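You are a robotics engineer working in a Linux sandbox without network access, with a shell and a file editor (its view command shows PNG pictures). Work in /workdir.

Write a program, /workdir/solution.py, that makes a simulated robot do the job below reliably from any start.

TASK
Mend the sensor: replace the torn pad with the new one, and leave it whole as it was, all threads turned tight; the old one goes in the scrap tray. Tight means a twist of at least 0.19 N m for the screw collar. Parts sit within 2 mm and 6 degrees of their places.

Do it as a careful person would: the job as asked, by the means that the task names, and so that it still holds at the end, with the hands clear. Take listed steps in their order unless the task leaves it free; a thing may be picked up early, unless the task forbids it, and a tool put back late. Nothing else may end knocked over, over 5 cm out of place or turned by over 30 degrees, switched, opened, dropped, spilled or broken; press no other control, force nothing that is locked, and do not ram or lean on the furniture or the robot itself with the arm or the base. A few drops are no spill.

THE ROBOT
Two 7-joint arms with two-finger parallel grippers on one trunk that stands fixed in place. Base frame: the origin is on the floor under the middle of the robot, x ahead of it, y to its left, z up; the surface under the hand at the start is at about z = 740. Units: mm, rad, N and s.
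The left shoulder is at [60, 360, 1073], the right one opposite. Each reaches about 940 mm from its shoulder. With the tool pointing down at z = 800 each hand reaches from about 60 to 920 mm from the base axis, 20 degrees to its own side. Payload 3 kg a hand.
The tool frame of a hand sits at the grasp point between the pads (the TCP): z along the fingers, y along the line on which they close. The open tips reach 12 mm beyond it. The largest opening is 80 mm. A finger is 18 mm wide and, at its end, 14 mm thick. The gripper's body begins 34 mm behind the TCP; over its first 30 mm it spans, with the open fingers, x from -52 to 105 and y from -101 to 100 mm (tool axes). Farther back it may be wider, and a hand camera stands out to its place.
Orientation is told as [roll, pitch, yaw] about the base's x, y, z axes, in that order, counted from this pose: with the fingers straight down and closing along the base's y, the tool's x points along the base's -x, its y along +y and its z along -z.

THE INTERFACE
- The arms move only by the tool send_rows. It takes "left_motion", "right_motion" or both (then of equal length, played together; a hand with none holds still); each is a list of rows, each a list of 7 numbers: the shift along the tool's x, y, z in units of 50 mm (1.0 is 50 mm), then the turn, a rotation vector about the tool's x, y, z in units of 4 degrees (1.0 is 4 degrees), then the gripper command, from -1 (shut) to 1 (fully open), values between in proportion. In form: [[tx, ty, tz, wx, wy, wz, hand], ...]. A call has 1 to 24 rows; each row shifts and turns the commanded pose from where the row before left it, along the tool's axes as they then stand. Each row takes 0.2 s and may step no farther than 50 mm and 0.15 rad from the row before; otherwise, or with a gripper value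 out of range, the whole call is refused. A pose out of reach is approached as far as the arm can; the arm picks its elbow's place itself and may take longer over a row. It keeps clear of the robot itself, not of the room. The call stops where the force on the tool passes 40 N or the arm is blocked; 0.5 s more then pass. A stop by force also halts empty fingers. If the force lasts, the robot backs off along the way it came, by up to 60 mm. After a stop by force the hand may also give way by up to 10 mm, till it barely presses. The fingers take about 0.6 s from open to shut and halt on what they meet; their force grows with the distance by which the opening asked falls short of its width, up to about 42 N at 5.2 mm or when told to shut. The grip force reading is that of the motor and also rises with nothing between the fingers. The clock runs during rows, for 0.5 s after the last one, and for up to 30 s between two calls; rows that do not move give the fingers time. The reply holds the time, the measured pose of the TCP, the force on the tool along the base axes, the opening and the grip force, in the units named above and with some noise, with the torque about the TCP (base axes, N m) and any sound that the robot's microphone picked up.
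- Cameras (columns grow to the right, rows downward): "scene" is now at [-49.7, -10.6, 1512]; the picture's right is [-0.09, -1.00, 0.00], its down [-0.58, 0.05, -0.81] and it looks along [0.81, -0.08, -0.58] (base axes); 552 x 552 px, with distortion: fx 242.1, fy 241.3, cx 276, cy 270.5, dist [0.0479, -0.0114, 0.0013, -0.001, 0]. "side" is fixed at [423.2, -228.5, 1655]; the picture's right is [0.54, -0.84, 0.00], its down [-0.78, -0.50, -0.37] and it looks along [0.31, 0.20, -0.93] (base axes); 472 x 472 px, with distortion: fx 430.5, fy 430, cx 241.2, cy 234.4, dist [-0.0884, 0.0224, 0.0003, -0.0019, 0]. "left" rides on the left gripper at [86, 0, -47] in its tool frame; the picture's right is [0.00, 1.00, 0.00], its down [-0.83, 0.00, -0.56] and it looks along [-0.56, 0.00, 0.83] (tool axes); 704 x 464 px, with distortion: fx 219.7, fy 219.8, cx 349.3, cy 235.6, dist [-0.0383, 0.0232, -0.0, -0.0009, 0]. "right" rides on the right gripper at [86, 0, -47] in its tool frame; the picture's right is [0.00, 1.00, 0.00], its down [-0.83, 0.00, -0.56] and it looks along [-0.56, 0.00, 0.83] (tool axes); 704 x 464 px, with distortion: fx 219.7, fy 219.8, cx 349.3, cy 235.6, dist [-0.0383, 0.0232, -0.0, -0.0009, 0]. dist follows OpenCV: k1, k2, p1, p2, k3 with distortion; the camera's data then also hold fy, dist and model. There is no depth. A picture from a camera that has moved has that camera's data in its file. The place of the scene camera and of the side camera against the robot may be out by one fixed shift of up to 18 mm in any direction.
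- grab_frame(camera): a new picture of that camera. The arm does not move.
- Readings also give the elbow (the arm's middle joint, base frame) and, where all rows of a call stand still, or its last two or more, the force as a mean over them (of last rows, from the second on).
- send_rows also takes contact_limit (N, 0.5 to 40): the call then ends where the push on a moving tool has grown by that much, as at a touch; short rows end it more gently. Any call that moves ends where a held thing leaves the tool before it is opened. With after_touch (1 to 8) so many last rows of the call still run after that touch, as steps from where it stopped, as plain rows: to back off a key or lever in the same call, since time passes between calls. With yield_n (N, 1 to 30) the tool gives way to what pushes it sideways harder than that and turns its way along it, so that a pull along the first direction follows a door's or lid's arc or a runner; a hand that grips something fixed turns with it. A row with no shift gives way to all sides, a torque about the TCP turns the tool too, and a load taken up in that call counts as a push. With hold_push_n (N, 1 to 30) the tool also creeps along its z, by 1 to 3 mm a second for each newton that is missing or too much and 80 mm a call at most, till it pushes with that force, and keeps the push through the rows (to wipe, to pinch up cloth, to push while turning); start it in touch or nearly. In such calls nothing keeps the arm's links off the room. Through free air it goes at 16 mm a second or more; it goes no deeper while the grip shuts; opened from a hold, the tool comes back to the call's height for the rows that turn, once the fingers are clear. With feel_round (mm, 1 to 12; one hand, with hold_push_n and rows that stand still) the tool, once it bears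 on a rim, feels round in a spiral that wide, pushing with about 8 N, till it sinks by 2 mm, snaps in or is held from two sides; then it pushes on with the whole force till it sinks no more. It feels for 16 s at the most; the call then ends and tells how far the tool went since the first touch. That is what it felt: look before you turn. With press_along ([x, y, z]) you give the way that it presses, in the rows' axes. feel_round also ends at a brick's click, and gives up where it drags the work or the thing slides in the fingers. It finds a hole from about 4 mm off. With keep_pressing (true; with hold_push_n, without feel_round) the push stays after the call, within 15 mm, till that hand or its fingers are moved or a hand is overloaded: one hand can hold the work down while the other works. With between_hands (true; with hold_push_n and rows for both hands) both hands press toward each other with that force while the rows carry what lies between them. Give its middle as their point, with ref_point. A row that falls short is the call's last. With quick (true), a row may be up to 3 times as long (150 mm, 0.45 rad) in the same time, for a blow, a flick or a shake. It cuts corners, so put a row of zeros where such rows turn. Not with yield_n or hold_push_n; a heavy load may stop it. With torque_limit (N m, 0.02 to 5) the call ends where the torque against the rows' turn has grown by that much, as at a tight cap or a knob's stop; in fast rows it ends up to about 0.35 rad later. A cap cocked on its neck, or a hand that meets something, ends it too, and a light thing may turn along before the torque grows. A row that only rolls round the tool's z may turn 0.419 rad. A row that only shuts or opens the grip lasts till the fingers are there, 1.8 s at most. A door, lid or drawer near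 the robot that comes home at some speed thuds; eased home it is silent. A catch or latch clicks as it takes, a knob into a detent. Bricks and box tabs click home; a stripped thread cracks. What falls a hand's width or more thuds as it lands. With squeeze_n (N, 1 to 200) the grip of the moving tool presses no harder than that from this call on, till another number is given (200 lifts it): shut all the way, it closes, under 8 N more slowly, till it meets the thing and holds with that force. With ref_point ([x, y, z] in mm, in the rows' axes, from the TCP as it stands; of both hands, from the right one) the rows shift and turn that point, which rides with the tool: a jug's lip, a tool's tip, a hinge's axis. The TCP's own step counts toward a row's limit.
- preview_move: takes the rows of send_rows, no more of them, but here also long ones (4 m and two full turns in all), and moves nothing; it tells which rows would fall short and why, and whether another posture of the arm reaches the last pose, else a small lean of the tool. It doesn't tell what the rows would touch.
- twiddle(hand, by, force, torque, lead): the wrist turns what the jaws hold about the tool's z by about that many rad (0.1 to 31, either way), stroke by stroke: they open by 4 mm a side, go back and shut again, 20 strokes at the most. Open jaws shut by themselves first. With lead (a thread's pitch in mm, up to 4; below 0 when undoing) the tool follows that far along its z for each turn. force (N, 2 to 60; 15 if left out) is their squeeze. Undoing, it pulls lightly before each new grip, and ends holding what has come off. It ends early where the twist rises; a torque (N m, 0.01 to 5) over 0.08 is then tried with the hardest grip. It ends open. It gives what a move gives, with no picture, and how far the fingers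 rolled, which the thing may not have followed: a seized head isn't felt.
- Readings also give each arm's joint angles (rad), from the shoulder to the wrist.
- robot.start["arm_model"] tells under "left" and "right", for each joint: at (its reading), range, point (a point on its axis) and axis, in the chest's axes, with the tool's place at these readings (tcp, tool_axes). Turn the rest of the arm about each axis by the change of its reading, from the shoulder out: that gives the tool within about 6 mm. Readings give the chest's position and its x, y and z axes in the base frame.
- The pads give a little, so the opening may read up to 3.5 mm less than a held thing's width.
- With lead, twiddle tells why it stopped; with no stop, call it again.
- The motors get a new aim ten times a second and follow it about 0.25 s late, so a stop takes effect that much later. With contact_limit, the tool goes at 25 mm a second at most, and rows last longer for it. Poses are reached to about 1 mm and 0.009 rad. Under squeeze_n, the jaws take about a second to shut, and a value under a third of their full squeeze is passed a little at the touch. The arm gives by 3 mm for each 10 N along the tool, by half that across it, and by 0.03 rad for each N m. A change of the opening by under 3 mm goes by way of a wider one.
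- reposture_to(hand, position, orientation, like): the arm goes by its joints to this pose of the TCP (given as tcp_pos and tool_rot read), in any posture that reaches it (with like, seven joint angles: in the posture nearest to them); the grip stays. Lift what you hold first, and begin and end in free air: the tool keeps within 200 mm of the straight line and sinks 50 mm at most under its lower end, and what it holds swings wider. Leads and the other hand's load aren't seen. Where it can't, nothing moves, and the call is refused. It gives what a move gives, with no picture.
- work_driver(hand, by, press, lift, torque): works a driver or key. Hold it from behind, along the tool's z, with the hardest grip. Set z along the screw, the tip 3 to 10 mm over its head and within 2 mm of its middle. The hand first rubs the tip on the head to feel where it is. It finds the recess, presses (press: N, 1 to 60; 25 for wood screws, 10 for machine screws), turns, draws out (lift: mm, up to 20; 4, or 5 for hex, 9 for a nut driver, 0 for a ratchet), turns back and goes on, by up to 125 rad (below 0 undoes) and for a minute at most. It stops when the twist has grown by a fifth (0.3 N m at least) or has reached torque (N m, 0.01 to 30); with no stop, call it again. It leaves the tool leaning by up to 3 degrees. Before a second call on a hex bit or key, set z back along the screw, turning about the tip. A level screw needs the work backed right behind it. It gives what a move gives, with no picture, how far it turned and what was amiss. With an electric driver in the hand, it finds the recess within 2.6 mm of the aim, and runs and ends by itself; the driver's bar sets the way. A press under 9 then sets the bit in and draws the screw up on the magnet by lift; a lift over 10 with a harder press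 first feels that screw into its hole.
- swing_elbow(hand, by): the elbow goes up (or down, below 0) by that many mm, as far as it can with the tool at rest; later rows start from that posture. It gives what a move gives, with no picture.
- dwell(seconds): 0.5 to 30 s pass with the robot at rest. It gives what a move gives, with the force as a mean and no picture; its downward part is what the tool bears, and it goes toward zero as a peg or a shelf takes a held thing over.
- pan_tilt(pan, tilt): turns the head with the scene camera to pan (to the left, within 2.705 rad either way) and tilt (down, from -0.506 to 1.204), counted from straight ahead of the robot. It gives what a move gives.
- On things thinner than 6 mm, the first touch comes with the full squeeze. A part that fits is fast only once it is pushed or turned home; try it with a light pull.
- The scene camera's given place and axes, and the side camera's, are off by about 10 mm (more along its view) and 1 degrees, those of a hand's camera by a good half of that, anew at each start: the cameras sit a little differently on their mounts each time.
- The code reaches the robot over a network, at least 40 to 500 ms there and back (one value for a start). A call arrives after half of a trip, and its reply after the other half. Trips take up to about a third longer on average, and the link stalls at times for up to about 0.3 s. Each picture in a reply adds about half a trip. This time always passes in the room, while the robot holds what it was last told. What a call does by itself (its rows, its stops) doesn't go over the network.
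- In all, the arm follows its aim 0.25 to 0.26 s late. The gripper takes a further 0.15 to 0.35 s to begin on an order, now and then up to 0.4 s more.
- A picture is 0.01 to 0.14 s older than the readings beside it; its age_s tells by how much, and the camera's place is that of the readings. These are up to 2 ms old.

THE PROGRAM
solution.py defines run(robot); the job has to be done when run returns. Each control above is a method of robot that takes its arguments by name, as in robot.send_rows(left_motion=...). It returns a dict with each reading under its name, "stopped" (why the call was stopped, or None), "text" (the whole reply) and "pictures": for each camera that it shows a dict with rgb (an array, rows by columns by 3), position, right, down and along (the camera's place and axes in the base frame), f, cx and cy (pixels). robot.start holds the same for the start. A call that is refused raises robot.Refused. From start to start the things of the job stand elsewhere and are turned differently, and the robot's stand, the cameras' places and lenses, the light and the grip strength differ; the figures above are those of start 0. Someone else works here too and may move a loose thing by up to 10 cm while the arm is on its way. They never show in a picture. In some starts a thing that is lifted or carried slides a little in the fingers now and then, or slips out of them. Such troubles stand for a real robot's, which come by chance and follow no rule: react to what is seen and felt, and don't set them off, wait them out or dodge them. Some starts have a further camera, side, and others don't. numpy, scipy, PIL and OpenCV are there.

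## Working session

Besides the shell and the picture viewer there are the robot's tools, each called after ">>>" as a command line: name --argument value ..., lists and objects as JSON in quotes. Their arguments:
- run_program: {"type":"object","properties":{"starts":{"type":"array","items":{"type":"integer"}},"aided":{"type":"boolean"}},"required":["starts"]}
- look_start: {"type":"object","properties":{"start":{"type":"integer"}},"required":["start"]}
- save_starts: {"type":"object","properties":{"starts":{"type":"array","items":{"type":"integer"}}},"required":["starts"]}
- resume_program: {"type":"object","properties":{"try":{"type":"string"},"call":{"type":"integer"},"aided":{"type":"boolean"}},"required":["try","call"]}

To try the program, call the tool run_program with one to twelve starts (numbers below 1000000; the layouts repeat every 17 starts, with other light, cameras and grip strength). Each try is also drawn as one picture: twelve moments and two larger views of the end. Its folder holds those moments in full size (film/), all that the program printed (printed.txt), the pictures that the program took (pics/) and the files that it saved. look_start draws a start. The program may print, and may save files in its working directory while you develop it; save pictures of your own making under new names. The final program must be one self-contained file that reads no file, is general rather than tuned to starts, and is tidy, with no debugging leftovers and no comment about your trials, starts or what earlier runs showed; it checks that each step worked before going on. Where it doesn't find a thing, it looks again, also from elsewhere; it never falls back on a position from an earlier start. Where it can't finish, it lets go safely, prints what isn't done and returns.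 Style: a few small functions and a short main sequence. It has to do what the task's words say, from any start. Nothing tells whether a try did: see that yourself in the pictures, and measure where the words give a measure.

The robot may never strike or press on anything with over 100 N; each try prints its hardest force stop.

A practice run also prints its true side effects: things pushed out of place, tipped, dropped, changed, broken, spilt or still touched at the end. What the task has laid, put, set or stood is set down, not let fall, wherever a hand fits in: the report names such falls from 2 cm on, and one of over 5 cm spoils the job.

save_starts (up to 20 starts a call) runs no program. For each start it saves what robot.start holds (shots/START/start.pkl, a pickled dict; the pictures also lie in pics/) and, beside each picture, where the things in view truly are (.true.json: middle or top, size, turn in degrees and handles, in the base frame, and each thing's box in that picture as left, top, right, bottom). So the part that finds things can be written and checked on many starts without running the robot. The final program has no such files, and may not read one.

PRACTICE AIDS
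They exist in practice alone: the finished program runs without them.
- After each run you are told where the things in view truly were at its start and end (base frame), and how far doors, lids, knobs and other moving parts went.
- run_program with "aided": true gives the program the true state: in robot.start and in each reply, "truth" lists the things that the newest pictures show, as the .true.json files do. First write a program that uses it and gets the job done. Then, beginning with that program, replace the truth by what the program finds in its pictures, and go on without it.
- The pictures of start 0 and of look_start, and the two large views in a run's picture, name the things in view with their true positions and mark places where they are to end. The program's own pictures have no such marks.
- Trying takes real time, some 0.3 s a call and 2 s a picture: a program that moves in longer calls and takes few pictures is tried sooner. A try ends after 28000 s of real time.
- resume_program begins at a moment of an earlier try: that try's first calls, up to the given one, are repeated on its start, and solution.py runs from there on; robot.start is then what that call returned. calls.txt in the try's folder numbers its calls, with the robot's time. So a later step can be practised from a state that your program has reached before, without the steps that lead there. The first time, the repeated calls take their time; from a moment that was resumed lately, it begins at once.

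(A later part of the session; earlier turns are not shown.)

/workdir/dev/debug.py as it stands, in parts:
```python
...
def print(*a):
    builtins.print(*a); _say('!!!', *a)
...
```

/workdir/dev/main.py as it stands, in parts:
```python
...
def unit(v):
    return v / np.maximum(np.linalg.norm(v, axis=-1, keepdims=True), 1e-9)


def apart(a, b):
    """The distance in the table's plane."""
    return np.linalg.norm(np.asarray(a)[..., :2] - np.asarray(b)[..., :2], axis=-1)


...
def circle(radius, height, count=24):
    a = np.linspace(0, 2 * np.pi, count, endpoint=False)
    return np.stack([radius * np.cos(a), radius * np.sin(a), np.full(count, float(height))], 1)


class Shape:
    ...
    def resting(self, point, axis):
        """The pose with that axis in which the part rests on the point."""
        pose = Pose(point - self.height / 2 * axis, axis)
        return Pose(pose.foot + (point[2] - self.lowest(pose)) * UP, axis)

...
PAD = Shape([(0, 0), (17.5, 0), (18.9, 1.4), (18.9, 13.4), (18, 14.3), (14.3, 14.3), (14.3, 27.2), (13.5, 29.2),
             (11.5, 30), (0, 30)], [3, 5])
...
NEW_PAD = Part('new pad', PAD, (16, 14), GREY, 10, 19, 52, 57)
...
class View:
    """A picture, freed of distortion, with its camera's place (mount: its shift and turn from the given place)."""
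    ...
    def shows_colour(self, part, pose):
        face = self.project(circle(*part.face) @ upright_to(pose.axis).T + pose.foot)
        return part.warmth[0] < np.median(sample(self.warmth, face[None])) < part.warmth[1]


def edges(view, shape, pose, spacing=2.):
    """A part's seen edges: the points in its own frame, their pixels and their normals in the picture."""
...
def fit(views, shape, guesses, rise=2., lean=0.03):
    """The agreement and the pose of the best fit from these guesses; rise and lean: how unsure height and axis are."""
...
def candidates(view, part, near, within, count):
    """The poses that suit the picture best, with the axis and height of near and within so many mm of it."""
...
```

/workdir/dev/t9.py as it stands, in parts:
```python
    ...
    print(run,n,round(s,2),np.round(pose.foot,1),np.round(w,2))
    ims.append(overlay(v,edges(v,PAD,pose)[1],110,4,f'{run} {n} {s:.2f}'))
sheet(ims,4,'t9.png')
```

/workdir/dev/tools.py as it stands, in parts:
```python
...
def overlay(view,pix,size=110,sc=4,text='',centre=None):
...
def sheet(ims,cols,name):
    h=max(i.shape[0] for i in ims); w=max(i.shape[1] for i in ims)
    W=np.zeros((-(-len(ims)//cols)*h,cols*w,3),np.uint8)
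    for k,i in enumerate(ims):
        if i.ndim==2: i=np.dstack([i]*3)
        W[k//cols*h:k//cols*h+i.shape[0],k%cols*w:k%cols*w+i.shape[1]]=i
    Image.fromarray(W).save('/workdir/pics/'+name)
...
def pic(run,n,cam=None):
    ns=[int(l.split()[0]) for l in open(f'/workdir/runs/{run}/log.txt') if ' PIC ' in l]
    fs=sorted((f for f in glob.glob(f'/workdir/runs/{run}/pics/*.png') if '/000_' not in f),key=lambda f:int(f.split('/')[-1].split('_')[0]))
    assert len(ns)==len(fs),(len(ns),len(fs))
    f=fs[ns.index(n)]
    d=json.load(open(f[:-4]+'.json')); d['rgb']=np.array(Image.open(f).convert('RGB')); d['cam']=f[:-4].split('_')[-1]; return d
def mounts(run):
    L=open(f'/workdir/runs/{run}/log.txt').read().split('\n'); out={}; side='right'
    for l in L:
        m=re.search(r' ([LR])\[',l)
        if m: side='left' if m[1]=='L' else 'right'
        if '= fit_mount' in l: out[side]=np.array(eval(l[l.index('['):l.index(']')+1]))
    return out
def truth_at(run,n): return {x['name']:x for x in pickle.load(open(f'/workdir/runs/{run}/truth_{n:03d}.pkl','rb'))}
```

>>> run_program --starts '[29,30,31,32,33,35,36,37]' --aided true

```text
start 29: the program ran to its end; ended at 1144 s after 514 calls; force stops 0; side effects: none; picture: runs/021_start29/film.png
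truly, at the start (base frame, mm): new pad middle [745.0, -63.0, 755.0], turned 63.0 degrees; clamp ring middle [720.0, 50.0, 810.0], turned -90.0 degrees; screw collar middle [720.0, 50.0, 802.0], turned -90.0 degrees; torn pad middle [720.0, 50.0, 807.0], turned -90.0 degrees; scrap top [692.0, 321.0, 744.0], turned -91.0 degrees; scrap tray middle [692.0, 321.0, 754.0], turned -91.0 degrees; cradle bracket middle [480.0, -10.0, 760.0], turned 91.0 degrees; spares dish middle [624.0, -90.0, 747.0], turned -53.0 degrees
truly, at the end (base frame, mm): new pad middle [720.0, 50.0, 807.0], turned 78.0 degrees; clamp ring middle [720.0, 50.0, 810.0], turned -160.0 degrees; screw collar middle [720.0, 50.0, 802.0], turned -45.0 degrees; torn pad middle [694.0, 320.0, 759.0], turned -90.0 degrees; scrap top [692.0, 321.0, 744.0], turned -91.0 degrees; spares dish middle [624.0, -90.0, 747.0], turned -53.0 degrees; touch sensor leaflet middle [955.0, -4.0, 873.0], turned -92.0 degrees; cradle bracket middle [480.0, -10.0, 760.0], turned 91.0 degrees; scrap tray middle [692.0, 321.0, 754.0], turned -91.0 degrees
TEST drop new pad near
Trouble: the right arm fell short of its aim.
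Trouble: the fingers met something on the way to the new pad.
Trouble: the new pad is no longer where it was seen.
TEST drop new pad tilt
TEST ok new pad
TEST drop clamp ring tilt
TEST ok clamp ring
TEST drop screw collar flip
TEST ok screw collar

start 30: the program ran to its end; ended at 1031 s after 482 calls; force stops 0; side effects: none; picture: runs/021_start30/film.png
truly, at the start (base frame, mm): new pad middle [770.0, -166.0, 755.0], turned -106.0 degrees; clamp ring middle [670.0, 0.0, 810.0], turned -90.0 degrees; screw collar middle [670.0, 0.0, 802.0], turned -90.0 degrees; torn pad middle [670.0, 0.0, 807.0], turned -90.0 degrees; scrap top [805.0, 246.0, 744.0], turned -117.0 degrees; spares dish middle [553.0, -106.0, 747.0], turned -110.0 degrees; cradle bracket middle [430.0, -60.0, 760.0], turned 91.0 degrees; scrap tray middle [805.0, 246.0, 754.0], turned -117.0 degrees
truly, at the end (base frame, mm): new pad middle [670.0, 0.0, 807.0], turned 57.0 degrees; clamp ring middle [669.0, 0.0, 810.0], turned -90.0 degrees; screw collar middle [670.0, 0.0, 802.0], turned 129.0 degrees; torn pad middle [806.0, 247.0, 759.0], turned -90.0 degrees; scrap top [805.0, 246.0, 744.0], turned -117.0 degrees; spares dish middle [553.0, -106.0, 747.0], turned -110.0 degrees; cradle bracket middle [430.0, -60.0, 760.0], turned 91.0 degrees; touch sensor leaflet middle [938.0, -81.0, 873.0], turned -92.0 degrees; scrap tray middle [805.0, 246.0, 754.0], turned -117.0 degrees
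TEST drop new pad tilt
TEST ok new pad
TEST drop clamp ring flip
TEST ok clamp ring
TEST drop screw collar tilt
TEST ok screw collar

start 31: the program ran to its end; ended at 397 s after 232 calls; force stops 0; side effects: none; picture: runs/021_start31/film.png
truly, at the start (base frame, mm): new pad middle [673.0, -198.0, 755.0], turned -14.0 degrees; clamp ring middle [670.0, 50.0, 810.0], turned -90.0 degrees; screw collar middle [670.0, 50.0, 802.0], turned -90.0 degrees; torn pad middle [670.0, 50.0, 807.0], turned -90.0 degrees; scrap top [613.0, 233.0, 744.0], turned -116.0 degrees; scrap tray middle [613.0, 233.0, 754.0], turned -116.0 degrees; spares dish middle [552.0, -77.0, 747.0], turned -73.0 degrees; cradle bracket middle [430.0, -10.0, 760.0], turned 91.0 degrees
truly, at the end (base frame, mm): new pad middle [443.0, 299.0, 755.0], turned -71.0 degrees; clamp ring middle [472.0, 149.0, 744.0], turned -90.0 degrees; screw collar middle [543.0, 61.0, 756.0], turned -138.0 degrees; torn pad middle [614.0, 232.0, 759.0], turned -90.0 degrees; scrap top [613.0, 233.0, 744.0], turned -116.0 degrees; scrap tray middle [613.0, 233.0, 754.0], turned -116.0 degrees; cradle bracket middle [430.0, -10.0, 760.0], turned 91.0 degrees; spares dish middle [552.0, -77.0, 747.0], turned -73.0 degrees
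TEST drop new pad tilt
Trouble: the right arm fell short of its aim.
Trouble: the right arm fell short of its aim.
Trouble: the right arm fell short of its aim.
Trouble: the right arm fell short of its aim.
Trouble: the right arm fell short of its aim.
Trouble: the right arm fell short of its aim.
TEST FAILED it went wrong too often

start 32: the program ran to its end; ended at 564 s after 278 calls; force stops 0; side effects: none; picture: runs/021_start32/film.png
truly, at the start (base frame, mm): new pad middle [576.0, 19.0, 755.0], turned 106.0 degrees; clamp ring middle [670.0, 0.0, 810.0], turned -90.0 degrees; screw collar middle [670.0, 0.0, 802.0], turned -90.0 degrees; torn pad middle [670.0, 0.0, 807.0], turned -90.0 degrees; scrap top [686.0, 156.0, 744.0], turned -93.0 degrees; cradle bracket middle [430.0, -60.0, 760.0], turned 91.0 degrees; spares dish middle [734.0, -176.0, 747.0], turned -67.0 degrees; scrap tray middle [686.0, 156.0, 754.0], turned -93.0 degrees
truly, at the end (base frame, mm): new pad middle [534.0, -124.0, 757.0], turned -21.0 degrees; clamp ring middle [544.0, 114.0, 744.0], turned -90.0 degrees; screw collar middle [545.0, -76.0, 756.0], turned -139.0 degrees; torn pad middle [688.0, 156.0, 759.0], turned -90.0 degrees; scrap top [686.0, 156.0, 744.0], turned -93.0 degrees; scrap tray middle [686.0, 156.0, 754.0], turned -93.0 degrees; spares dish middle [734.0, -176.0, 747.0], turned -67.0 degrees; cradle bracket middle [430.0, -60.0, 760.0], turned 91.0 degrees; touch sensor leaflet middle [973.0, 63.0, 873.0], turned -88.0 degrees
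TEST drop new pad near
Trouble: the new pad is no longer where it was seen.
Trouble: the new pad is no longer where it was seen.
Trouble: the new pad is no longer where it was seen.
Trouble: the new pad is no longer where it was seen.
Trouble: the new pad is no longer where it was seen.
Trouble: the new pad is no longer where it was seen.
TEST FAILED it went wrong too often

start 33: the program ran to its end; ended at 994 s after 513 calls; force stops 1, the hardest at 53 N; side effects: none; picture: runs/021_start33/film.png
truly, at the start (base frame, mm): new pad middle [777.0, -176.0, 755.0], turned -37.0 degrees; clamp ring middle [670.0, -50.0, 810.0], turned -90.0 degrees; screw collar middle [670.0, -50.0, 802.0], turned -90.0 degrees; torn pad middle [670.0, -50.0, 807.0], turned -90.0 degrees; scrap top [721.0, 221.0, 744.0], turned -65.0 degrees; scrap tray middle [721.0, 221.0, 754.0], turned -65.0 degrees; spares dish middle [561.0, -169.0, 747.0], turned -79.0 degrees; cradle bracket middle [430.0, -110.0, 760.0], turned 91.0 degrees
truly, at the end (base frame, mm): new pad middle [671.0, -50.0, 807.0], turned -62.0 degrees; clamp ring middle [670.0, -50.0, 810.0], turned -158.0 degrees; screw collar middle [670.0, -50.0, 802.0], turned 117.0 degrees; torn pad middle [722.0, 221.0, 759.0], turned -96.0 degrees; scrap top [721.0, 221.0, 744.0], turned -65.0 degrees; spares dish middle [561.0, -169.0, 747.0], turned -79.0 degrees; cradle bracket middle [430.0, -110.0, 760.0], turned 91.0 degrees; touch sensor leaflet middle [958.0, -97.0, 873.0], turned -100.0 degrees; scrap tray middle [721.0, 221.0, 754.0], turned -65.0 degrees
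TEST drop new pad flip
Trouble: the new pad is no longer where it was seen.
TEST ok new pad
TEST drop clamp ring tilt
TEST ok clamp ring
TEST drop screw collar tilt
Trouble: stopped in row 12 (right hand): the force on the tool passed its limit at 53 N (the readings are from after the stop); the commanded pose is now the measured one.
TEST ok screw collar

start 35: the program ran to its end; ended at 851 s after 477 calls; force stops 0; side effects: none; picture: runs/021_start35/film.png
truly, at the start (base frame, mm): new pad middle [534.0, 44.0, 755.0], turned 128.0 degrees; clamp ring middle [670.0, 50.0, 810.0], turned -90.0 degrees; screw collar middle [670.0, 50.0, 802.0], turned -90.0 degrees; torn pad middle [670.0, 50.0, 807.0], turned -90.0 degrees; scrap top [586.0, 260.0, 744.0], turned -94.0 degrees; scrap tray middle [586.0, 260.0, 754.0], turned -94.0 degrees; spares dish middle [656.0, -140.0, 747.0], turned -90.0 degrees; cradle bracket middle [430.0, -10.0, 760.0], turned 91.0 degrees; touch sensor leaflet middle [928.0, 58.0, 873.0], turned -108.0 degrees
truly, at the end (base frame, mm): new pad middle [670.0, 50.0, 807.0], turned -94.0 degrees; clamp ring middle [670.0, 51.0, 810.0], turned -99.0 degrees; screw collar middle [670.0, 50.0, 802.0], turned -100.0 degrees; torn pad middle [587.0, 259.0, 759.0], turned -90.0 degrees; scrap top [586.0, 260.0, 744.0], turned -94.0 degrees; spares dish middle [656.0, -140.0, 747.0], turned -90.0 degrees; scrap tray middle [586.0, 260.0, 754.0], turned -94.0 degrees; touch sensor leaflet middle [930.0, 57.0, 873.0], turned -108.0 degrees; cradle bracket middle [430.0, -12.0, 760.0], turned 91.0 degrees
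TEST drop new pad tilt
TEST ok new pad
TEST drop clamp ring near
TEST ok clamp ring
TEST drop screw collar tilt
TEST ok screw collar

start 36: the program ran to its end; ended at 850 s after 467 calls; force stops 0; side effects: none; picture: runs/021_start36/film.png
truly, at the start (base frame, mm): new pad middle [832.0, -226.0, 755.0], turned 126.0 degrees; clamp ring middle [770.0, -50.0, 810.0], turned -90.0 degrees; screw collar middle [770.0, -50.0, 802.0], turned -90.0 degrees; torn pad middle [770.0, -50.0, 807.0], turned -90.0 degrees; scrap top [762.0, 180.0, 744.0], turned -65.0 degrees; spares dish middle [668.0, -251.0, 747.0], turned -75.0 degrees; scrap tray middle [762.0, 180.0, 754.0], turned -65.0 degrees; cradle bracket middle [530.0, -110.0, 760.0], turned 91.0 degrees
truly, at the end (base frame, mm): new pad middle [770.0, -50.0, 807.0], turned -173.0 degrees; clamp ring middle [769.0, -49.0, 810.0], turned 0.0 degrees; screw collar middle [770.0, -50.0, 802.0], turned 117.0 degrees; torn pad middle [764.0, 178.0, 759.0], turned -90.0 degrees; scrap top [762.0, 180.0, 744.0], turned -65.0 degrees; spares dish middle [668.0, -251.0, 747.0], turned -75.0 degrees; scrap tray middle [762.0, 180.0, 754.0], turned -65.0 degrees; cradle bracket middle [530.0, -110.0, 760.0], turned 91.0 degrees; touch sensor leaflet middle [1047.0, -141.0, 873.0], turned -89.0 degrees
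TEST drop new pad tilt
TEST ok new pad
TEST drop clamp ring near
TEST ok clamp ring
TEST drop screw collar tilt
TEST ok screw collar

start 37: the program ran to its end; ended at 792 s after 400 calls; force stops 0; side effects: none; picture: runs/021_start37/film.png
truly, at the start (base frame, mm): new pad middle [521.0, -44.0, 755.0], turned -67.0 degrees; clamp ring middle [670.0, -50.0, 810.0], turned -90.0 degrees; screw collar middle [670.0, -50.0, 802.0], turned -90.0 degrees; torn pad middle [670.0, -50.0, 807.0], turned -90.0 degrees; scrap top [671.0, 227.0, 744.0], turned -107.0 degrees; scrap tray middle [671.0, 227.0, 754.0], turned -107.0 degrees; spares dish middle [688.0, -260.0, 747.0], turned -92.0 degrees; cradle bracket middle [430.0, -110.0, 760.0], turned 91.0 degrees
truly, at the end (base frame, mm): new pad middle [670.0, -50.0, 807.0], turned -137.0 degrees; clamp ring middle [669.0, -50.0, 810.0], turned 169.0 degrees; screw collar middle [670.0, -50.0, 802.0], turned -19.0 degrees; torn pad middle [672.0, 225.0, 759.0], turned -79.0 degrees; scrap top [671.0, 227.0, 744.0], turned -107.0 degrees; touch sensor leaflet middle [899.0, 2.0, 873.0], turned -87.0 degrees; spares dish middle [688.0, -260.0, 747.0], turned -92.0 degrees; cradle bracket middle [430.0, -110.0, 760.0], turned 91.0 degrees; scrap tray middle [671.0, 227.0, 754.0], turned -107.0 degrees
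TEST drop new pad tilt
TEST ok new pad
Trouble: the clamp ring is not rightly between the fingers.
TEST drop clamp ring tilt
TEST ok clamp ring
TEST drop screw collar tilt
TEST ok screw collar
```

```bash
cd /workdir; grep -n '!!!' runs/021_start31/log.txt; awk '/TEST drop new pad/{f=1} f' runs/021_start31/log.txt | head -60 | cut -c1-230
```

```text
287:!!! TEST drop new pad tilt
312:!!! Trouble: the right arm fell short of its aim.
319:!!! Trouble: the right arm fell short of its aim.
326:!!! Trouble: the right arm fell short of its aim.
333:!!! Trouble: the right arm fell short of its aim.
340:!!! Trouble: the right arm fell short of its aim.
347:!!! Trouble: the right arm fell short of its aim.
351:!!! TEST FAILED it went wrong too often
!!! TEST drop new pad tilt
183 327s go R[461.8, 265.1, 859.8] r[-0.5, 57.3, -57.6] F[0.0, -0.0, -1.0] T-0.01 w36.4 
        * new pad[460, 269, 858]t57
184 330s feel R[462.6, 268.3, 802.2] r[-0.5, 57.3, -57.6] F[1.0, 0.0, 0.0] T-0.01 w36.4 
        * new pad[460, 271, 800]t57
185 332s jaws R[462.6, 268.3, 802.2] r[-0.5, 57.3, -57.6] F[0.0, 0.0, -0.0] T-0.01 w79.9 
        * new pad[443, 299, 755]t0
186 334s  R[462.6, 268.3, 802.2] r[-0.5, 57.3, -57.6] F[0.0, -0.0, -1.0] T0.0 w79.9 
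187 335s go R[462.0, 266.6, 890.2] r[-0.5, 57.3, -57.6] F[0.0, -0.0, 0.0] T-0.01 w79.9 
188 338s go R[461.8, 266.6, 890.4] r[0.3, -0.3, 0.0] F[0.0, 0.0, 0.0] T0.05 w79.9 
189 340s put_on>pick>take>find>look_over>go R[478.4, 265.3, 860.2] r[0.3, -0.2, 0.0] F[0.0, 0.0, -0.0] T0.0 w79.9 
190 PIC put_on>pick>take>find>look_over>look
191 342s put_on>pick>take>find>search>go R[477.6, 215.0, 859.9] r[0.3, -0.2, 0.0] F[-1.0, -1.0, -1.0] T-0.03 w79.9 
192 PIC put_on>pick>take>find>search>look
     = fit 0.77 [443.0, 299.8, 740.6] tilt 0.5
     = fit 0.77 [443.0, 299.8, 740.6] tilt 0.5
     = fit 0.77 [437.9, 299.4, 740.7] tilt 14.6 dir 1
     = fit 0.76 [441.7, 295.0, 737.2] tilt 17.1 dir 72
     = fit 0.80 [446.2, 301.2, 743.4] tilt 15.2 dir -155
     = fit 0.81 [444.9, 302.4, 744.9] tilt 16.7 dir -123
     = spot new pad 198 [443.0, 299.8, 740.6] tilt 0.5
193 355s put_on>pick>take>grasp>jaws R[477.5, 215.1, 859.8] r[0.3, -0.2, 0.0] F[-1.0, 0.0, 0.0] T0.01 w59.7 
194 356s put_on>pick>take>grasp>go R[456.6, 270.6, 858.9] r[0.3, -0.2, 0.0] F[1.0, -0.0, -0.0] T-0.02 w59.7 >> right hand out of reach, approached as far as the arm can: row 3 (row 3: the arm would meet the other arm; short by 31.
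195 357s put_on>pick>take>grasp>go R[456.7, 270.5, 858.9] r[0.3, -0.2, 0.0] F[-1.0, 0.0, 0.0] T0.01 w59.7 >> right hand out of reach, approached as far as the arm can: row 1 (row 1: the arm would meet the other arm; short by 32.0 
196 358s put_on>pick>take>grasp>go R[456.7, 270.5, 858.9] r[0.3, -0.2, 0.0] F[0.0, -0.0, 0.0] T0.0 w59.7 >> right hand out of reach, approached as far as the arm can: row 1 (row 1: the arm would meet the other arm; short by 32.0 m
!!! Trouble: the right arm fell short of its aim.
197 359s let_go R[456.7, 270.5, 858.9] r[0.3, -0.2, 0.0] F[-0.0, -1.0, -0.0] T0.02 w59.7 
198 360s let_go>jaws R[456.7, 270.5, 858.9] r[0.3, -0.2, 0.0] F[0.0, 0.0, 0.0] T-0.02 w76.1 
199 362s let_go R[455.9, 270.2, 859.8] r[0.3, -0.2, 0.0] F[-0.0, 0.0, -1.0] T0.03 w76.1 
200 363s put_on>pick>take>find>look_over>go R[455.8, 270.3, 859.8] r[0.3, -0.2, 0.0] F[-1.0, 0.0, 0.0] T0.0 w76.1 >> right hand out of reach, approached as far as the arm can: row 1 (row 1: the arm would meet the other arm; short 
201 364s put_on>pick>take>find>look_over>go R[455.9, 270.3, 859.8] r[0.3, -0.2, 0.0] F[-0.0, 0.0, -0.0] T-0.03 w76.1 >> right hand out of reach, approached as far as the arm can: row 1 (row 1: the arm would meet the other arm; sho
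202 365s put_on>pick>take>find>look_over>go R[455.8, 270.3, 859.8] r[0.3, -0.2, 0.0] F[1.0, 0.0, 0.0] T0.01 w76.1 >> right hand out of reach, approached as far as the arm can: row 1 (row 1: the arm would meet the other arm; short 
!!! Trouble: the right arm fell short of its aim.
203 366s let_go R[455.8, 270.3, 859.8] r[0.3, -0.2, 0.0] F[-0.0, 1.0, -0.0] T0.01 w76.1 
204 367s let_go>jaws R[455.8, 270.3, 859.8] r[0.3, -0.2, 0.0] F[0.0, -0.0, -0.0] T-0.01 w80.1 
205 368s let_go R[455.9, 270.3, 859.8] r[0.3, -0.2, 0.0] F[0.0, 0.0, 1.0] T0.02 w80.1 
206 369s put_on>pick>take>find>look_over>go R[455.8, 270.3, 859.8] r[0.3, -0.2, 0.0] F[0.0, 0.0, -0.0] T0.0 w80.1 >> right hand out of reach, approached as far as the arm can: row 1 (row 1: the arm would meet the other arm; short 
207 370s put_on>pick>take>find>look_over>go R[455.9, 270.3, 859.8] r[0.3, -0.2, 0.0] F[-1.0, 1.0, 0.0] T0.03 w80.1 >> right hand out of reach, approached as far as the arm can: row 1 (row 1: the arm would meet the other arm; short
208 371s put_on>pick>take>find>look_over>go R[455.8, 270.3, 859.8] r[0.3, -0.2, 0.0] F[0.0, -0.0, 0.0] T0.01 w80.1 >> right hand out of reach, approached as far as the arm can: row 1 (row 1: the arm would meet the other arm; short
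!!! Trouble: the right arm fell short of its aim.
209 372s let_go R[455.8, 270.3, 859.8] r[0.3, -0.2, 0.0] F[-0.0, 1.0, 0.0] T-0.03 w80.1 
210 373s let_go>jaws R[455.9, 270.3, 859.8] r[0.3, -0.2, 0.0] F[-1.0, 0.0, -1.0] T0.01 w80.1 
211 375s let_go R[455.9, 270.3, 859.8] r[0.3, -0.2, 0.0] F[1.0, 0.0, -0.0] T0.01 w80.1 
212 376s put_on>pick>take>find>look_over>go R[455.8, 270.3, 859.8] r[0.3, -0.2, 0.0] F[-0.0, -0.0, -1.0] T0.0 w80.1 >> right hand out of reach, approached as far as the arm can: row 1 (row 1: the arm would meet the other arm; shor
213 377s put_on>pick>take>find>look_over>go R[455.8, 270.3, 859.8] r[0.3, -0.2, 0.0] F[1.0, 0.0, 0.0] T0.02 w80.1 >> right hand out of reach, approached as far as the arm can: row 1 (row 1: the arm would meet the other arm; short 
214 378s put_on>pick>take>find>look_over>go R[455.9, 270.3, 859.8] r[0.3, -0.2, 0.0] F[-0.0, 1.0, 0.0] T0.0 w80.1 >> right hand out of reach, approached as far as the arm can: row 1 (row 1: the arm would meet the other arm; short 
!!! Trouble: the right arm fell short of its aim.
215 379s let_go R[455.8, 270.3, 859.8] r[0.3, -0.2, 0.0] F[-0.0, 0.0, -0.0] T0.01 w80.1 
216 380s let_go>jaws R[455.8, 270.3, 859.8] r[0.3, -0.2, 0.0] F[1.0, 1.0, -0.0] T-0.01 w80.1 
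217 381s let_go R[455.8, 270.3, 859.8] r[0.3, -0.2, 0.0] F[0.0, 0.0, 0.0] T-0.02 w80.1 
218 382s put_on>pick>take>find>look_over>go R[455.9, 270.3, 859.8] r[0.3, -0.2, 0.0] F[-0.0, 0.0, -0.0] T0.0 w80.1 >> right hand out of reach, approached as far as the arm can: row 1 (row 1: the arm would meet the other arm; short
219 383s put_on>pick>take>find>look_over>go R[455.8, 270.3, 859.8] r[0.3, -0.2, 0.0] F[0.0, 0.0, -0.0] T0.05 w80.1 >> right hand out of reach, approached as far as the arm can: row 1 (row 1: the arm would meet the other arm; short
220 384s put_on>pick>take>find>look_over>go R[455.9, 270.3, 859.8] r[0.3, -0.2, 0.0] F[1.0, 0.0, 0.0] T0.03 w80.1 >> right hand out of reach, approached as far as the arm can: row 1 (row 1: the arm would meet the other arm; short 
!!! Trouble: the right arm fell short of its aim.
221 385s let_go R[455.9, 270.3, 859.8] r[0.3, -0.2, 0.0] F[1.0, -0.0, -1.0] T-0.02 w80.1 
222 386s let_go>jaws R[455.8, 270.3, 859.8] r[0.3, -0.2, 0.0] F[0.0, 0.0, -0.0] T-0.01 w80.1 
223 387s let_go R[455.8, 270.3, 859.8] r[0.3, -0.2, 0.0] F[1.0, -0.0, 0.0] T0.02 w80.1 
224 388s put_on>pick>take>find>look_over>go R[455.9, 270.3, 859.8] r[0.3, -0.2, 0.0] F[0.0, 0.0, 0.0] T-0.04 w80.1 >> right hand out of reach, approached as far as the arm can: row 1 (row 1: the arm would meet the other arm; short
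225 389s put_on>pick>take>find>look_over>go R[455.8, 270.3, 859.8] r[0.3, -0.2, 0.0] F[0.0, 0.0, -1.0] T-0.01 w80.1 >> right hand out of reach, approached as far as the arm can: row 1 (row 1: the arm would meet the other arm; shor
226 390s put_on>pick>take>find>look_over>go R[455.9, 270.3, 859.8] r[0.3, -0.2, 0.0] F[0.0, 0.0, -0.0] T-0.01 w80.1 >> right hand out of reach, approached as far as the arm can: row 1 (row 1: the arm would meet the other arm; shor
```

```bash
cd /workdir && awk '/TEST drop new pad/{f=1} f' runs/021_start32/log.txt | head -70 | cut -c1-200
```

```text
!!! TEST drop new pad near
182 307s go R[649.8, -22.3, 860.3] r[0.2, 0.2, 0.2] F[1.0, -0.0, -0.0] T-0.01 w36.5 
        * new pad[652, -22, 856]t0
183 309s jaws R[649.8, -22.2, 860.5] r[0.2, 0.2, 0.2] F[0.0, -0.0, -0.0] T-0.01 w79.9 
        * new pad[534, -124, 757]t109
184 311s  R[649.8, -22.2, 860.5] r[0.2, 0.2, 0.2] F[-1.0, -0.0, -0.0] T0.02 w79.9 
        * new pad[534, -124, 757]t108
185 312s go R[652.4, -22.1, 890.5] r[0.2, 0.2, 0.2] F[-0.0, 0.0, -1.0] T0.01 w79.9 
186 313s go R[652.4, -22.1, 890.4] r[0.2, 0.2, 0.2] F[0.0, 0.0, 0.0] T0.01 w79.9 
187 315s put_on>pick>take>find>look_over>go R[668.1, -23.6, 860.2] r[0.2, 0.2, 0.2] F[0.0, -0.0, -1.0] T0.01 w79.9 
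188 PIC put_on>pick>take>find>look_over>look
189 316s put_on>pick>take>find>search>go R[669.1, -73.9, 859.3] r[0.2, 0.2, 0.2] F[0.0, -0.0, -0.0] T0.0 w79.9 
190 PIC put_on>pick>take>find>search>look
     = spot new pad 199 None
191 328s put_on>pick>take>find>search>views_around>look_over>go R[607.9, -22.1, 960.8] r[0.2, 0.2, 0.2] F[0.0, 1.0, -0.0] T0.0 w79.9 
192 PIC put_on>pick>take>find>search>views_around>look_over>look
193 330s put_on>pick>take>find>search>go R[608.0, -104.6, 960.4] r[0.2, 0.2, 0.2] F[-0.0, -0.0, -0.0] T0.03 w79.9 
194 PIC put_on>pick>take>find>search>look
     = fit 0.62 [656.9, -3.6, 791.2] tilt 0.2
     = fit 0.66 [653.6, -10.4, 794.9] tilt 19.5 dir 60
     = spot new pad 184 [656.9, -3.6, 791.2] tilt 0.2
195 345s put_on>pick>take>grasp>jaws R[608.0, -104.5, 960.3] r[0.2, 0.2, 0.2] F[0.0, 0.0, -0.0] T0.0 w60.0 
196 347s put_on>pick>take>grasp>go R[657.0, -4.0, 860.6] r[0.2, 0.2, 0.2] F[0.0, 0.0, 0.0] T0.01 w60.0 
197 348s put_on>pick>take>grasp>go R[657.3, -4.1, 844.3] r[0.2, 0.2, 0.2] F[0.0, -0.0, -1.0] T0.02 w60.0 
198 PIC put_on>pick>take>grasp>look
     = fit 0.52 [657.0, -3.5, 791.2] tilt 0.4
!!! Trouble: the new pad is no longer where it was seen.
199 350s let_go R[657.3, -4.1, 844.4] r[0.2, 0.2, 0.2] F[-1.0, 1.0, 0.0] T0.01 w60.0 
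200 351s let_go>jaws R[657.3, -4.1, 844.4] r[0.2, 0.2, 0.2] F[0.0, 0.0, -0.0] T0.01 w76.1 
201 352s let_go R[657.4, -3.7, 858.6] r[0.2, 0.2, 0.2] F[1.0, -0.0, -0.0] T-0.02 w76.1 
202 354s put_on>pick>take>find>look_over>go R[673.1, -2.4, 859.3] r[0.2, 0.2, 0.2] F[-0.0, -1.0, -0.0] T-0.02 w76.1 
203 PIC put_on>pick>take>find>look_over>look
204 356s put_on>pick>take>find>search>go R[672.4, -53.8, 859.7] r[0.2, 0.2, 0.2] F[0.0, -0.0, -1.0] T-0.03 w76.1 
205 PIC put_on>pick>take>find>search>look
     = spot new pad 195 None
206 373s put_on>pick>take>find>search>views_around>look_over>go R[614.2, -2.7, 959.5] r[0.2, 0.2, 0.2] F[-0.0, 0.0, -1.0] T0.01 w76.1 
207 PIC put_on>pick>take>find>search>views_around>look_over>look
208 375s put_on>pick>take>find>search>go R[613.9, -84.4, 958.2] r[0.2, 0.2, 0.2] F[-0.0, 0.0, 0.0] T-0.01 w76.1 
209 PIC put_on>pick>take>find>search>look
     = fit 0.63 [660.0, -6.6, 797.8] tilt 19.8 dir 145
     = spot new pad 186 [660.0, -6.6, 797.8] tilt 19.8 dir 145
210 393s put_on>pick>take>grasp>jaws R[613.9, -84.2, 958.2] r[0.2, 0.2, 0.2] F[-0.0, -0.0, 0.0] T0.02 w60.0 
211 396s put_on>pick>take>grasp>go R[653.4, -3.7, 877.6] r[-19.6, -3.2, 44.9] F[-0.0, -1.0, -0.0] T0.02 w60.0 
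212 PIC put_on>pick>take>grasp>look
     = fit 0.62 [660.1, -7.4, 797.9] tilt 19.8 dir 146
213 401s put_on>pick>take>grasp>feel R[655.8, -2.0, 820.3] r[-19.6, -3.3, 44.9] F[0.0, -0.0, 1.0] T0.0 w60.0 
214 PIC put_on>pick>take>grasp>look
     = fit 0.27 [660.7, -7.5, 797.3] tilt 19.6 dir 146
!!! Trouble: the new pad is no longer where it was seen.
215 403s let_go R[655.7, -2.0, 820.3] r[-19.6, -3.3, 44.9] F[-0.0, 0.0, 0.0] T0.0 w60.0 
216 404s let_go>jaws R[655.8, -2.0, 820.3] r[-19.6, -3.3, 44.9] F[0.0, 1.0, 0.0] T0.0 w76.0 
217 405s let_go R[654.4, -3.0, 859.7] r[-19.6, -3.4, 45.0] F[-0.0, -0.0, 1.0] T-0.02 w76.0 
218 408s put_on>pick>take>find>look_over>go R[677.3, -5.8, 860.2] r[0.1, 0.1, -0.2] F[0.0, 1.0, -1.0] T-0.02 w76.0 
219 PIC put_on>pick>take>find>look_over>look
220 410s put_on>pick>take>find>search>go R[677.7, -57.5, 860.1] r[0.1, 0.1, -0.1] F[-1.0, 0.0, 1.0] T-0.02 w76.0 
221 PIC put_on>pick>take>find>search>look
     = spot new pad 191 None
222 422s put_on>pick>take>find>search>views_around>look_over>go R[615.6, -5.0, 959.3] r[0.1, 0.1, -0.1] F[1.0, 0.0, -0.0] T-0.02 w76.0 
223 PIC put_on>pick>take>find>search>views_around>look_over>look
224 424s put_on>pick>take>find>search>go R[614.4, -86.1, 961.2] r[0.1, 0.0, -0.1] F[-0.0, 0.0, 0.0] T0.01 w76.0 
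225 PIC put_on>pick>take>find>search>look
     = fit 0.68 [661.2, -0.9, 787.3] tilt 0.4
     = spot new pad 174 [661.2, -0.9, 787.3] tilt 0.4
226 439s put_on>pick>take>grasp>jaws R[614.4, -86.1, 961.2] r[0.1, 0.1, -0.1] F[0.0, 0.0, -0.0] T0.04 w60.4 
227 442s put_on>pick>take>grasp>go R[661.5, 0.2, 858.8] r[0.1, 0.2, -45.0] F[-0.0, 1.0, -0.0] T0.01 w60.4 
228 443s put_on>pick>take>grasp>go R[661.1, -1.9, 840.9] r[0.1, 0.2, -45.0] F[0.0, -0.0, 1.0] T-0.01 w60.4 
229 PIC put_on>pick>take>grasp>look
     = fit 0.43 [662.0, -0.5, 787.0] tilt 0.2
!!! Trouble: the new pad is no longer where it was seen.
230 444s let_go R[661.1, -1.9, 841.0] r[0.1, 0.2, -45.0] F[-0.0, 0.0, 0.0] T0.03 w60.4 
```

```bash
cd /workdir && awk '/TEST drop screw collar/{f=1} f' runs/021_start33/log.txt | grep -v ' PIC ' | head -70 | cut -c1-200
```

```text
!!! TEST drop screw collar tilt
351 648s go R[558.4, 120.0, 858.8] r[-0.8, 75.2, -54.0] F[1.0, 0.0, 0.0] T-0.04 w57.7 
        * screw collar[556, 123, 858]t75
352 652s feel R[562.2, 120.6, 815.3] r[4.1, 74.9, -49.1] F[-0.0, -0.0, -1.0] T-0.01 w57.7 >> the right wrist leant on something, up to 45 N | hardest press of base, trunk or arm so far: 44 N | stops s
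        * new pad[671, -49, 809]t7 clamp ring[672, -49, 812]t7 screw collar[560, 123, 814]t75
353 653s jaws R[562.1, 120.2, 816.0] r[3.7, 75.2, -49.5] F[-0.0, -1.0, -1.0] T0.01 w79.6 >> the right wrist leant on something, up to 12 N | hardest press of base, trunk or arm so far: 44 N | stops so
        * new pad[671, -49, 808]t6 clamp ring[672, -49, 812]t6 screw collar[573, 119, 769]t89
354 654s  R[562.1, 120.2, 815.9] r[3.7, 75.2, -49.5] F[1.0, 1.0, 0.0] T-0.01 w79.6 >> the right wrist leant on something, up to 12 N | hardest press of base, trunk or arm so far: 44 N | stops so far: 
        * new pad[671, -49, 808]t5 clamp ring[672, -49, 812]t5 screw collar[578, 123, 769]t90
355 656s go R[557.4, 117.9, 889.0] r[2.7, 75.3, -50.5] F[0.0, 1.0, 0.0] T0.02 w79.6 >> the right wrist leant on something, up to 11 N | hardest press of base, trunk or arm so far: 44 N | stops so far:
        * new pad[670, -50, 807]t0 clamp ring[671, -50, 810]t0
356 660s go R[559.0, 119.1, 888.3] r[-0.3, 0.1, 0.0] F[0.0, -1.0, -0.0] T-0.01 w79.6 >> hardest press of base, trunk or arm so far: 44 N | stops so far: 1
357 661s put_on>pick>take>find>look_over>go R[575.1, 117.3, 860.1] r[-0.3, 0.1, -0.1] F[0.0, -1.0, 1.0] T-0.05 w79.6 >> hardest press of base, trunk or arm so far: 44 N | stops so far: 1
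359 663s put_on>pick>take>find>search>go R[576.4, 65.5, 859.7] r[-0.2, 0.1, -0.1] F[0.0, 1.0, 0.0] T-0.01 w79.6 >> hardest press of base, trunk or arm so far: 44 N | stops so far: 1
     = fit 0.75 [587.5, 110.0, 769.5] tilt 90.7 dir 123
     = fit 0.90 [570.3, 136.9, 767.4] tilt 88.8 dir -54
     = spot screw collar 75 [570.3, 136.9, 767.4] tilt 88.8 dir -54
361 677s put_on>pick>take>grasp>jaws R[576.4, 65.6, 859.7] r[-0.3, 0.1, -0.1] F[-0.0, 0.0, 0.0] T-0.03 w79.6 >> hardest press of base, trunk or arm so far: 44 N | stops so far: 1
362 680s put_on>pick>take>grasp>go R[580.1, 122.6, 861.3] r[4.7, 43.8, -50.3] F[0.0, -0.0, 0.0] T-0.02 w79.6 >> hardest press of base, trunk or arm so far: 44 N | stops so far: 1
363 682s put_on>pick>take>grasp>go R[581.2, 122.1, 830.0] r[4.6, 43.8, -50.4] F[-0.0, 0.0, -1.0] T-0.01 w79.6 >> hardest press of base, trunk or arm so far: 44 N | stops so far: 1
     = fit 0.93 [588.4, 109.9, 769.7] tilt 92.0 dir 127
365 687s put_on>pick>take>grasp>feel R[579.7, 119.6, 774.9] r[4.6, 43.8, -50.4] F[1.0, -0.0, 0.0] T0.02 w79.6 >> hardest press of base, trunk or arm so far: 44 N | stops so far: 1
     = fit 0.86 [568.9, 136.3, 767.9] tilt 88.7 dir -53
367 689s put_on>pick>take>grasp>feel R[579.7, 121.7, 770.6] r[4.6, 43.8, -50.4] F[0.0, 1.0, 0.0] T0.01 w79.6 >> hardest press of base, trunk or arm so far: 44 N | stops so far: 1
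368 691s put_on>pick>take>grasp>close_on>jaws R[579.8, 121.7, 770.7] r[4.6, 43.8, -50.3] F[0.0, 0.0, 0.0] T-0.02 w56.8 >> hardest press of base, trunk or arm so far: 44 N | stops so far: 1
        * screw collar[579, 123, 769]t90
369 695s put_on>pick>take>lift>pull>feel R[579.3, 122.4, 803.1] r[4.7, 43.8, -50.3] F[-0.0, -0.0, -1.0] T0.0 w56.8 >> hardest press of base, trunk or arm so far: 44 N | stops so far: 1
        * screw collar[578, 124, 801]t90
370 696s put_on>pick>take>lift>go R[577.6, 122.8, 860.0] r[4.7, 43.6, -50.3] F[0.0, 0.0, -0.0] T-0.02 w56.8 >> hardest press of base, trunk or arm so far: 44 N | stops so far: 1
        * screw collar[577, 124, 858]t90
371 699s put_on>pick>find_free_place>views_around>look_over>go R[508.2, -50.8, 999.8] r[0.1, 0.1, -0.2] F[0.0, 0.0, -1.0] T0.01 w56.8 >> hardest press of base, trunk or arm so far: 44 N | stops so far
        * screw collar[508, -51, 997]t46
        * screw collar[509, -51, 997]t46
     = find_free_place [512.2, 8.4, 739.9]
373 702s put_on>pick>set_down>lower>go R[509.4, 9.8, 861.0] r[0.3, -22.2, 0.0] F[-0.0, 0.0, -1.0] T-0.03 w56.6 >> hardest press of base, trunk or arm so far: 44 N | stops so far: 1
        * screw collar[511, 10, 858]t24
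374 703s put_on>pick>set_down>lower>go R[511.2, 7.6, 806.0] r[0.3, -22.3, 0.0] F[1.0, -0.0, -1.0] T0.0 w56.6 >> hardest press of base, trunk or arm so far: 44 N | stops so far: 1
        * screw collar[513, 8, 803]t24
375 705s put_on>pick>set_down>lower>feel R[512.2, 7.7, 801.4] r[0.3, -22.3, 0.0] F[0.0, 0.0, -1.0] T-0.01 w56.6 >> hardest press of base, trunk or arm so far: 44 N | stops so far: 1
        * screw collar[514, 8, 798]t24
376 707s put_on>pick>set_down>lower>feel R[511.2, 8.1, 794.2] r[0.3, -22.3, 0.0] F[0.0, -1.0, -1.0] T0.02 w56.6 >> hardest press of base, trunk or arm so far: 44 N | stops so far: 1
        * screw collar[513, 8, 791]t24
377 709s put_on>pick>set_down>lower>feel R[510.4, 8.3, 787.3] r[0.3, -22.3, 0.0] F[0.0, 0.0, -1.0] T0.0 w56.6 >> hardest press of base, trunk or arm so far: 44 N | stops so far: 1
        * screw collar[512, 8, 784]t24
378 711s put_on>pick>set_down>lower>feel R[510.6, 7.7, 781.3] r[0.3, -22.3, 0.0] F[0.0, 0.0, -1.0] T-0.02 w56.6 >> hardest press of base, trunk or arm so far: 44 N | stops so far: 1
        * screw collar[512, 8, 778]t24
379 713s put_on>pick>set_down>lower>feel R[510.4, 7.7, 773.4] r[0.3, -22.3, 0.0] F[0.0, 0.0, -1.0] T0.01 w56.6 >> hardest press of base, trunk or arm so far: 44 N | stops so far: 1
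        * screw collar[512, 8, 770]t24
380 715s put_on>pick>set_down>lower>feel R[510.6, 9.0, 769.3] r[0.3, -22.3, 0.0] F[-0.0, -0.0, 0.0] T-0.03 w56.6 >> hardest press of base, trunk or arm so far: 44 N | stops so far: 1 | stopped in row 
        * screw collar[513, 9, 767]t24
     = lower 1.0
381 716s put_on>pick>set_down>release>jaws R[510.6, 9.0, 769.3] r[0.3, -22.3, 0.0] F[0.0, -1.0, 0.0] T0.0 w73.1 >> hardest press of base, trunk or arm so far: 44 N | stops so far: 1
        * screw collar[518, 9, 756]t0
382 718s put_on>pick>set_down>release>go R[511.2, 8.7, 859.7] r[0.3, -22.3, 0.0] F[0.0, -0.0, 0.0] T-0.01 w73.1 >> hardest press of base, trunk or arm so far: 44 N | stops so far: 1
383 720s put_on>pick>take>find>look_over>go R[521.9, 9.1, 860.5] r[0.0, 0.0, 0.1] F[0.0, 0.0, 1.0] T0.0 w73.1 >> hardest press of base, trunk or arm so far: 44 N | stops so far: 1
385 722s put_on>pick>take>find>search>go R[520.6, -40.0, 861.1] r[0.0, 0.0, 0.1] F[-0.0, 1.0, 0.0] T-0.01 w73.1 >> hardest press of base, trunk or arm so far: 44 N | stops so far: 1
     = fit 0.75 [512.3, 9.4, 745.7] tilt 18.2 dir 3
     = fit 0.95 [519.1, 9.8, 739.1] tilt 0.1
     = fit 0.69 [517.2, 10.3, 773.3] tilt 180.0
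     = fit 0.75 [513.2, 10.2, 744.9] tilt 16.0 dir -4
     = fit 0.87 [517.7, 5.0, 742.7] tilt 8.9 dir 89
     = fit 0.63 [516.6, 6.8, 747.5] tilt 17.7 dir 96
     = fit 0.76 [528.6, 10.3, 743.7] tilt 23.5 dir -178
     = fit 0.83 [517.3, 15.1, 743.7] tilt 13.1 dir -96
     = fit 0.73 [517.3, 12.3, 743.8] tilt 12.9 dir -88
     = spot screw collar 46 [519.1, 9.8, 739.1] tilt 0.1
387 732s put_on>pick>take>grasp>jaws R[520.7, -40.0, 861.1] r[0.0, 0.0, 0.1] F[0.0, 0.0, 1.0] T0.0 w78.6 >> hardest press of base, trunk or arm so far: 44 N | stops so far: 1
388 733s put_on>pick>take>grasp>go R[519.8, 8.6, 858.8] r[-0.1, 0.0, 0.1] F[-1.0, 1.0, -0.0] T-0.01 w78.6 >> hardest press of base, trunk or arm so far: 44 N | stops so far: 1
389 735s put_on>pick>take>grasp>go R[519.9, 7.7, 793.8] r[-0.2, 0.1, 0.1] F[-0.0, 0.0, 0.0] T-0.02 w78.6 >> hardest press of base, trunk or arm so far: 44 N | stops so far: 1
     = fit 0.90 [518.4, 9.4, 739.9] tilt 0.1
```

```bash
cd /workdir && grep -h -o 'new pad\[[^]]*\]t[0-9]*' runs/021_*/log.txt runs/020_start34/log.txt | sed 's/.*, \([0-9]*\)\]t/\1 t/' | awk '$1<765' | sort | uniq -c | sort -k3 | head -40
cat > dev/t10.py <<'E'
import sys; sys.path.insert(0,'dev')
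from tools import *
from main import *
ims=[]
run='021_start32'; m=mounts(run)['right']
for n in (192,194,207,209,223,225):
    v=View(pic(run,n),m); T=truth_at(run,n)
    if 'new pad' not in T: print(n,'none'); continue
    c=np.array(T['new pad']['centre'],float); g=np.append(c[:2],740)
    s,pose=fit([v],PAD,[PAD.resting(g,unit(a)) for a in circle(1,-0.33,12)],2,0.15)
    print(n,round(s,2),np.round(pose.foot,1),np.round(pose.axis,2),v.shows_colour(NEW_PAD,pose))
    for z in (0,-0.33):
        out=[]
        for a in circle(1,z,12):
            C=candidates(v,NEW_PAD,PAD.resting(g,unit(a)),500,40)
            k=[i for i,q in enumerate(C) if apart(q.foot+15*q.axis,c)<10]
            out.append(k[0] if k else None)
        print('   ',z,out)
    ims.append(overlay(v,edges(v,PAD,pose)[1],80,5,f'{run} {n} {s:.2f}'))
ims.append(cv2.resize(np.uint8(v.rgb),(607,400)))
sheet(ims,3,'t10.png')
E
python3 dev/t10.py
```

```text
      1 759 t0
      4 763 t0
     11 764 t0
     31 755 t0
      1 756 t1
      1 759 t1
      1 763 t1
      1 764 t1
      2 755 t1
      2 760 t1
      1 757 t108
      1 757 t109
      1 755 t178
      1 760 t178
      2 763 t180
      2 764 t180
      8 755 t180
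      1 761 t24
      2 759 t90
192 0.77 [ 523.  -133.9  761.6] [ 0.69  0.66 -0.31] True
    0 [None, None, 15, None, None, None, None, None, 10, None, 34, None]
    -0.33 [None, 14, 7, None, None, None, None, 26, 4, None, None, None]
194 0.84 [ 523.  -134.   761.9] [ 0.69  0.66 -0.3 ] True
    0 [None, 19, 6, None, None, None, None, 18, 5, 30, None, None]
    -0.33 [None, 3, 3, 13, None, None, None, 21, 8, 8, 15, None]
207 0.74 [ 523.2 -134.6  762.5] [ 0.65  0.68 -0.35] True
    0 [None, None, 22, None, None, None, None, None, 15, None, None, None]
    -0.33 [None, 20, 14, None, None, None, None, 24, 12, 22, None, None]
209 0.85 [ 523.2 -134.1  761.7] [ 0.68  0.67 -0.3 ] True
    0 [None, None, 6, None, None, None, None, 10, 12, None, None, None]
    -0.33 [None, 3, 5, None, None, None, None, 12, 5, 18, 14, None]
223 0.75 [ 522.9 -134.5  762. ] [ 0.66  0.67 -0.34] True
    0 [None, None, 13, None, None, None, None, None, 15, None, None, None]
    -0.33 [None, 12, 17, None, None, None, None, 20, 11, 18, 27, None]
225 0.84 [ 523.1 -134.2  761.7] [ 0.69  0.66 -0.3 ] True
    0 [None, None, 9, None, None, None, None, 7, 10, 25, None, None]
    -0.33 [18, 3, 4, None, None, None, None, 10, 3, 4, 26, None]
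```

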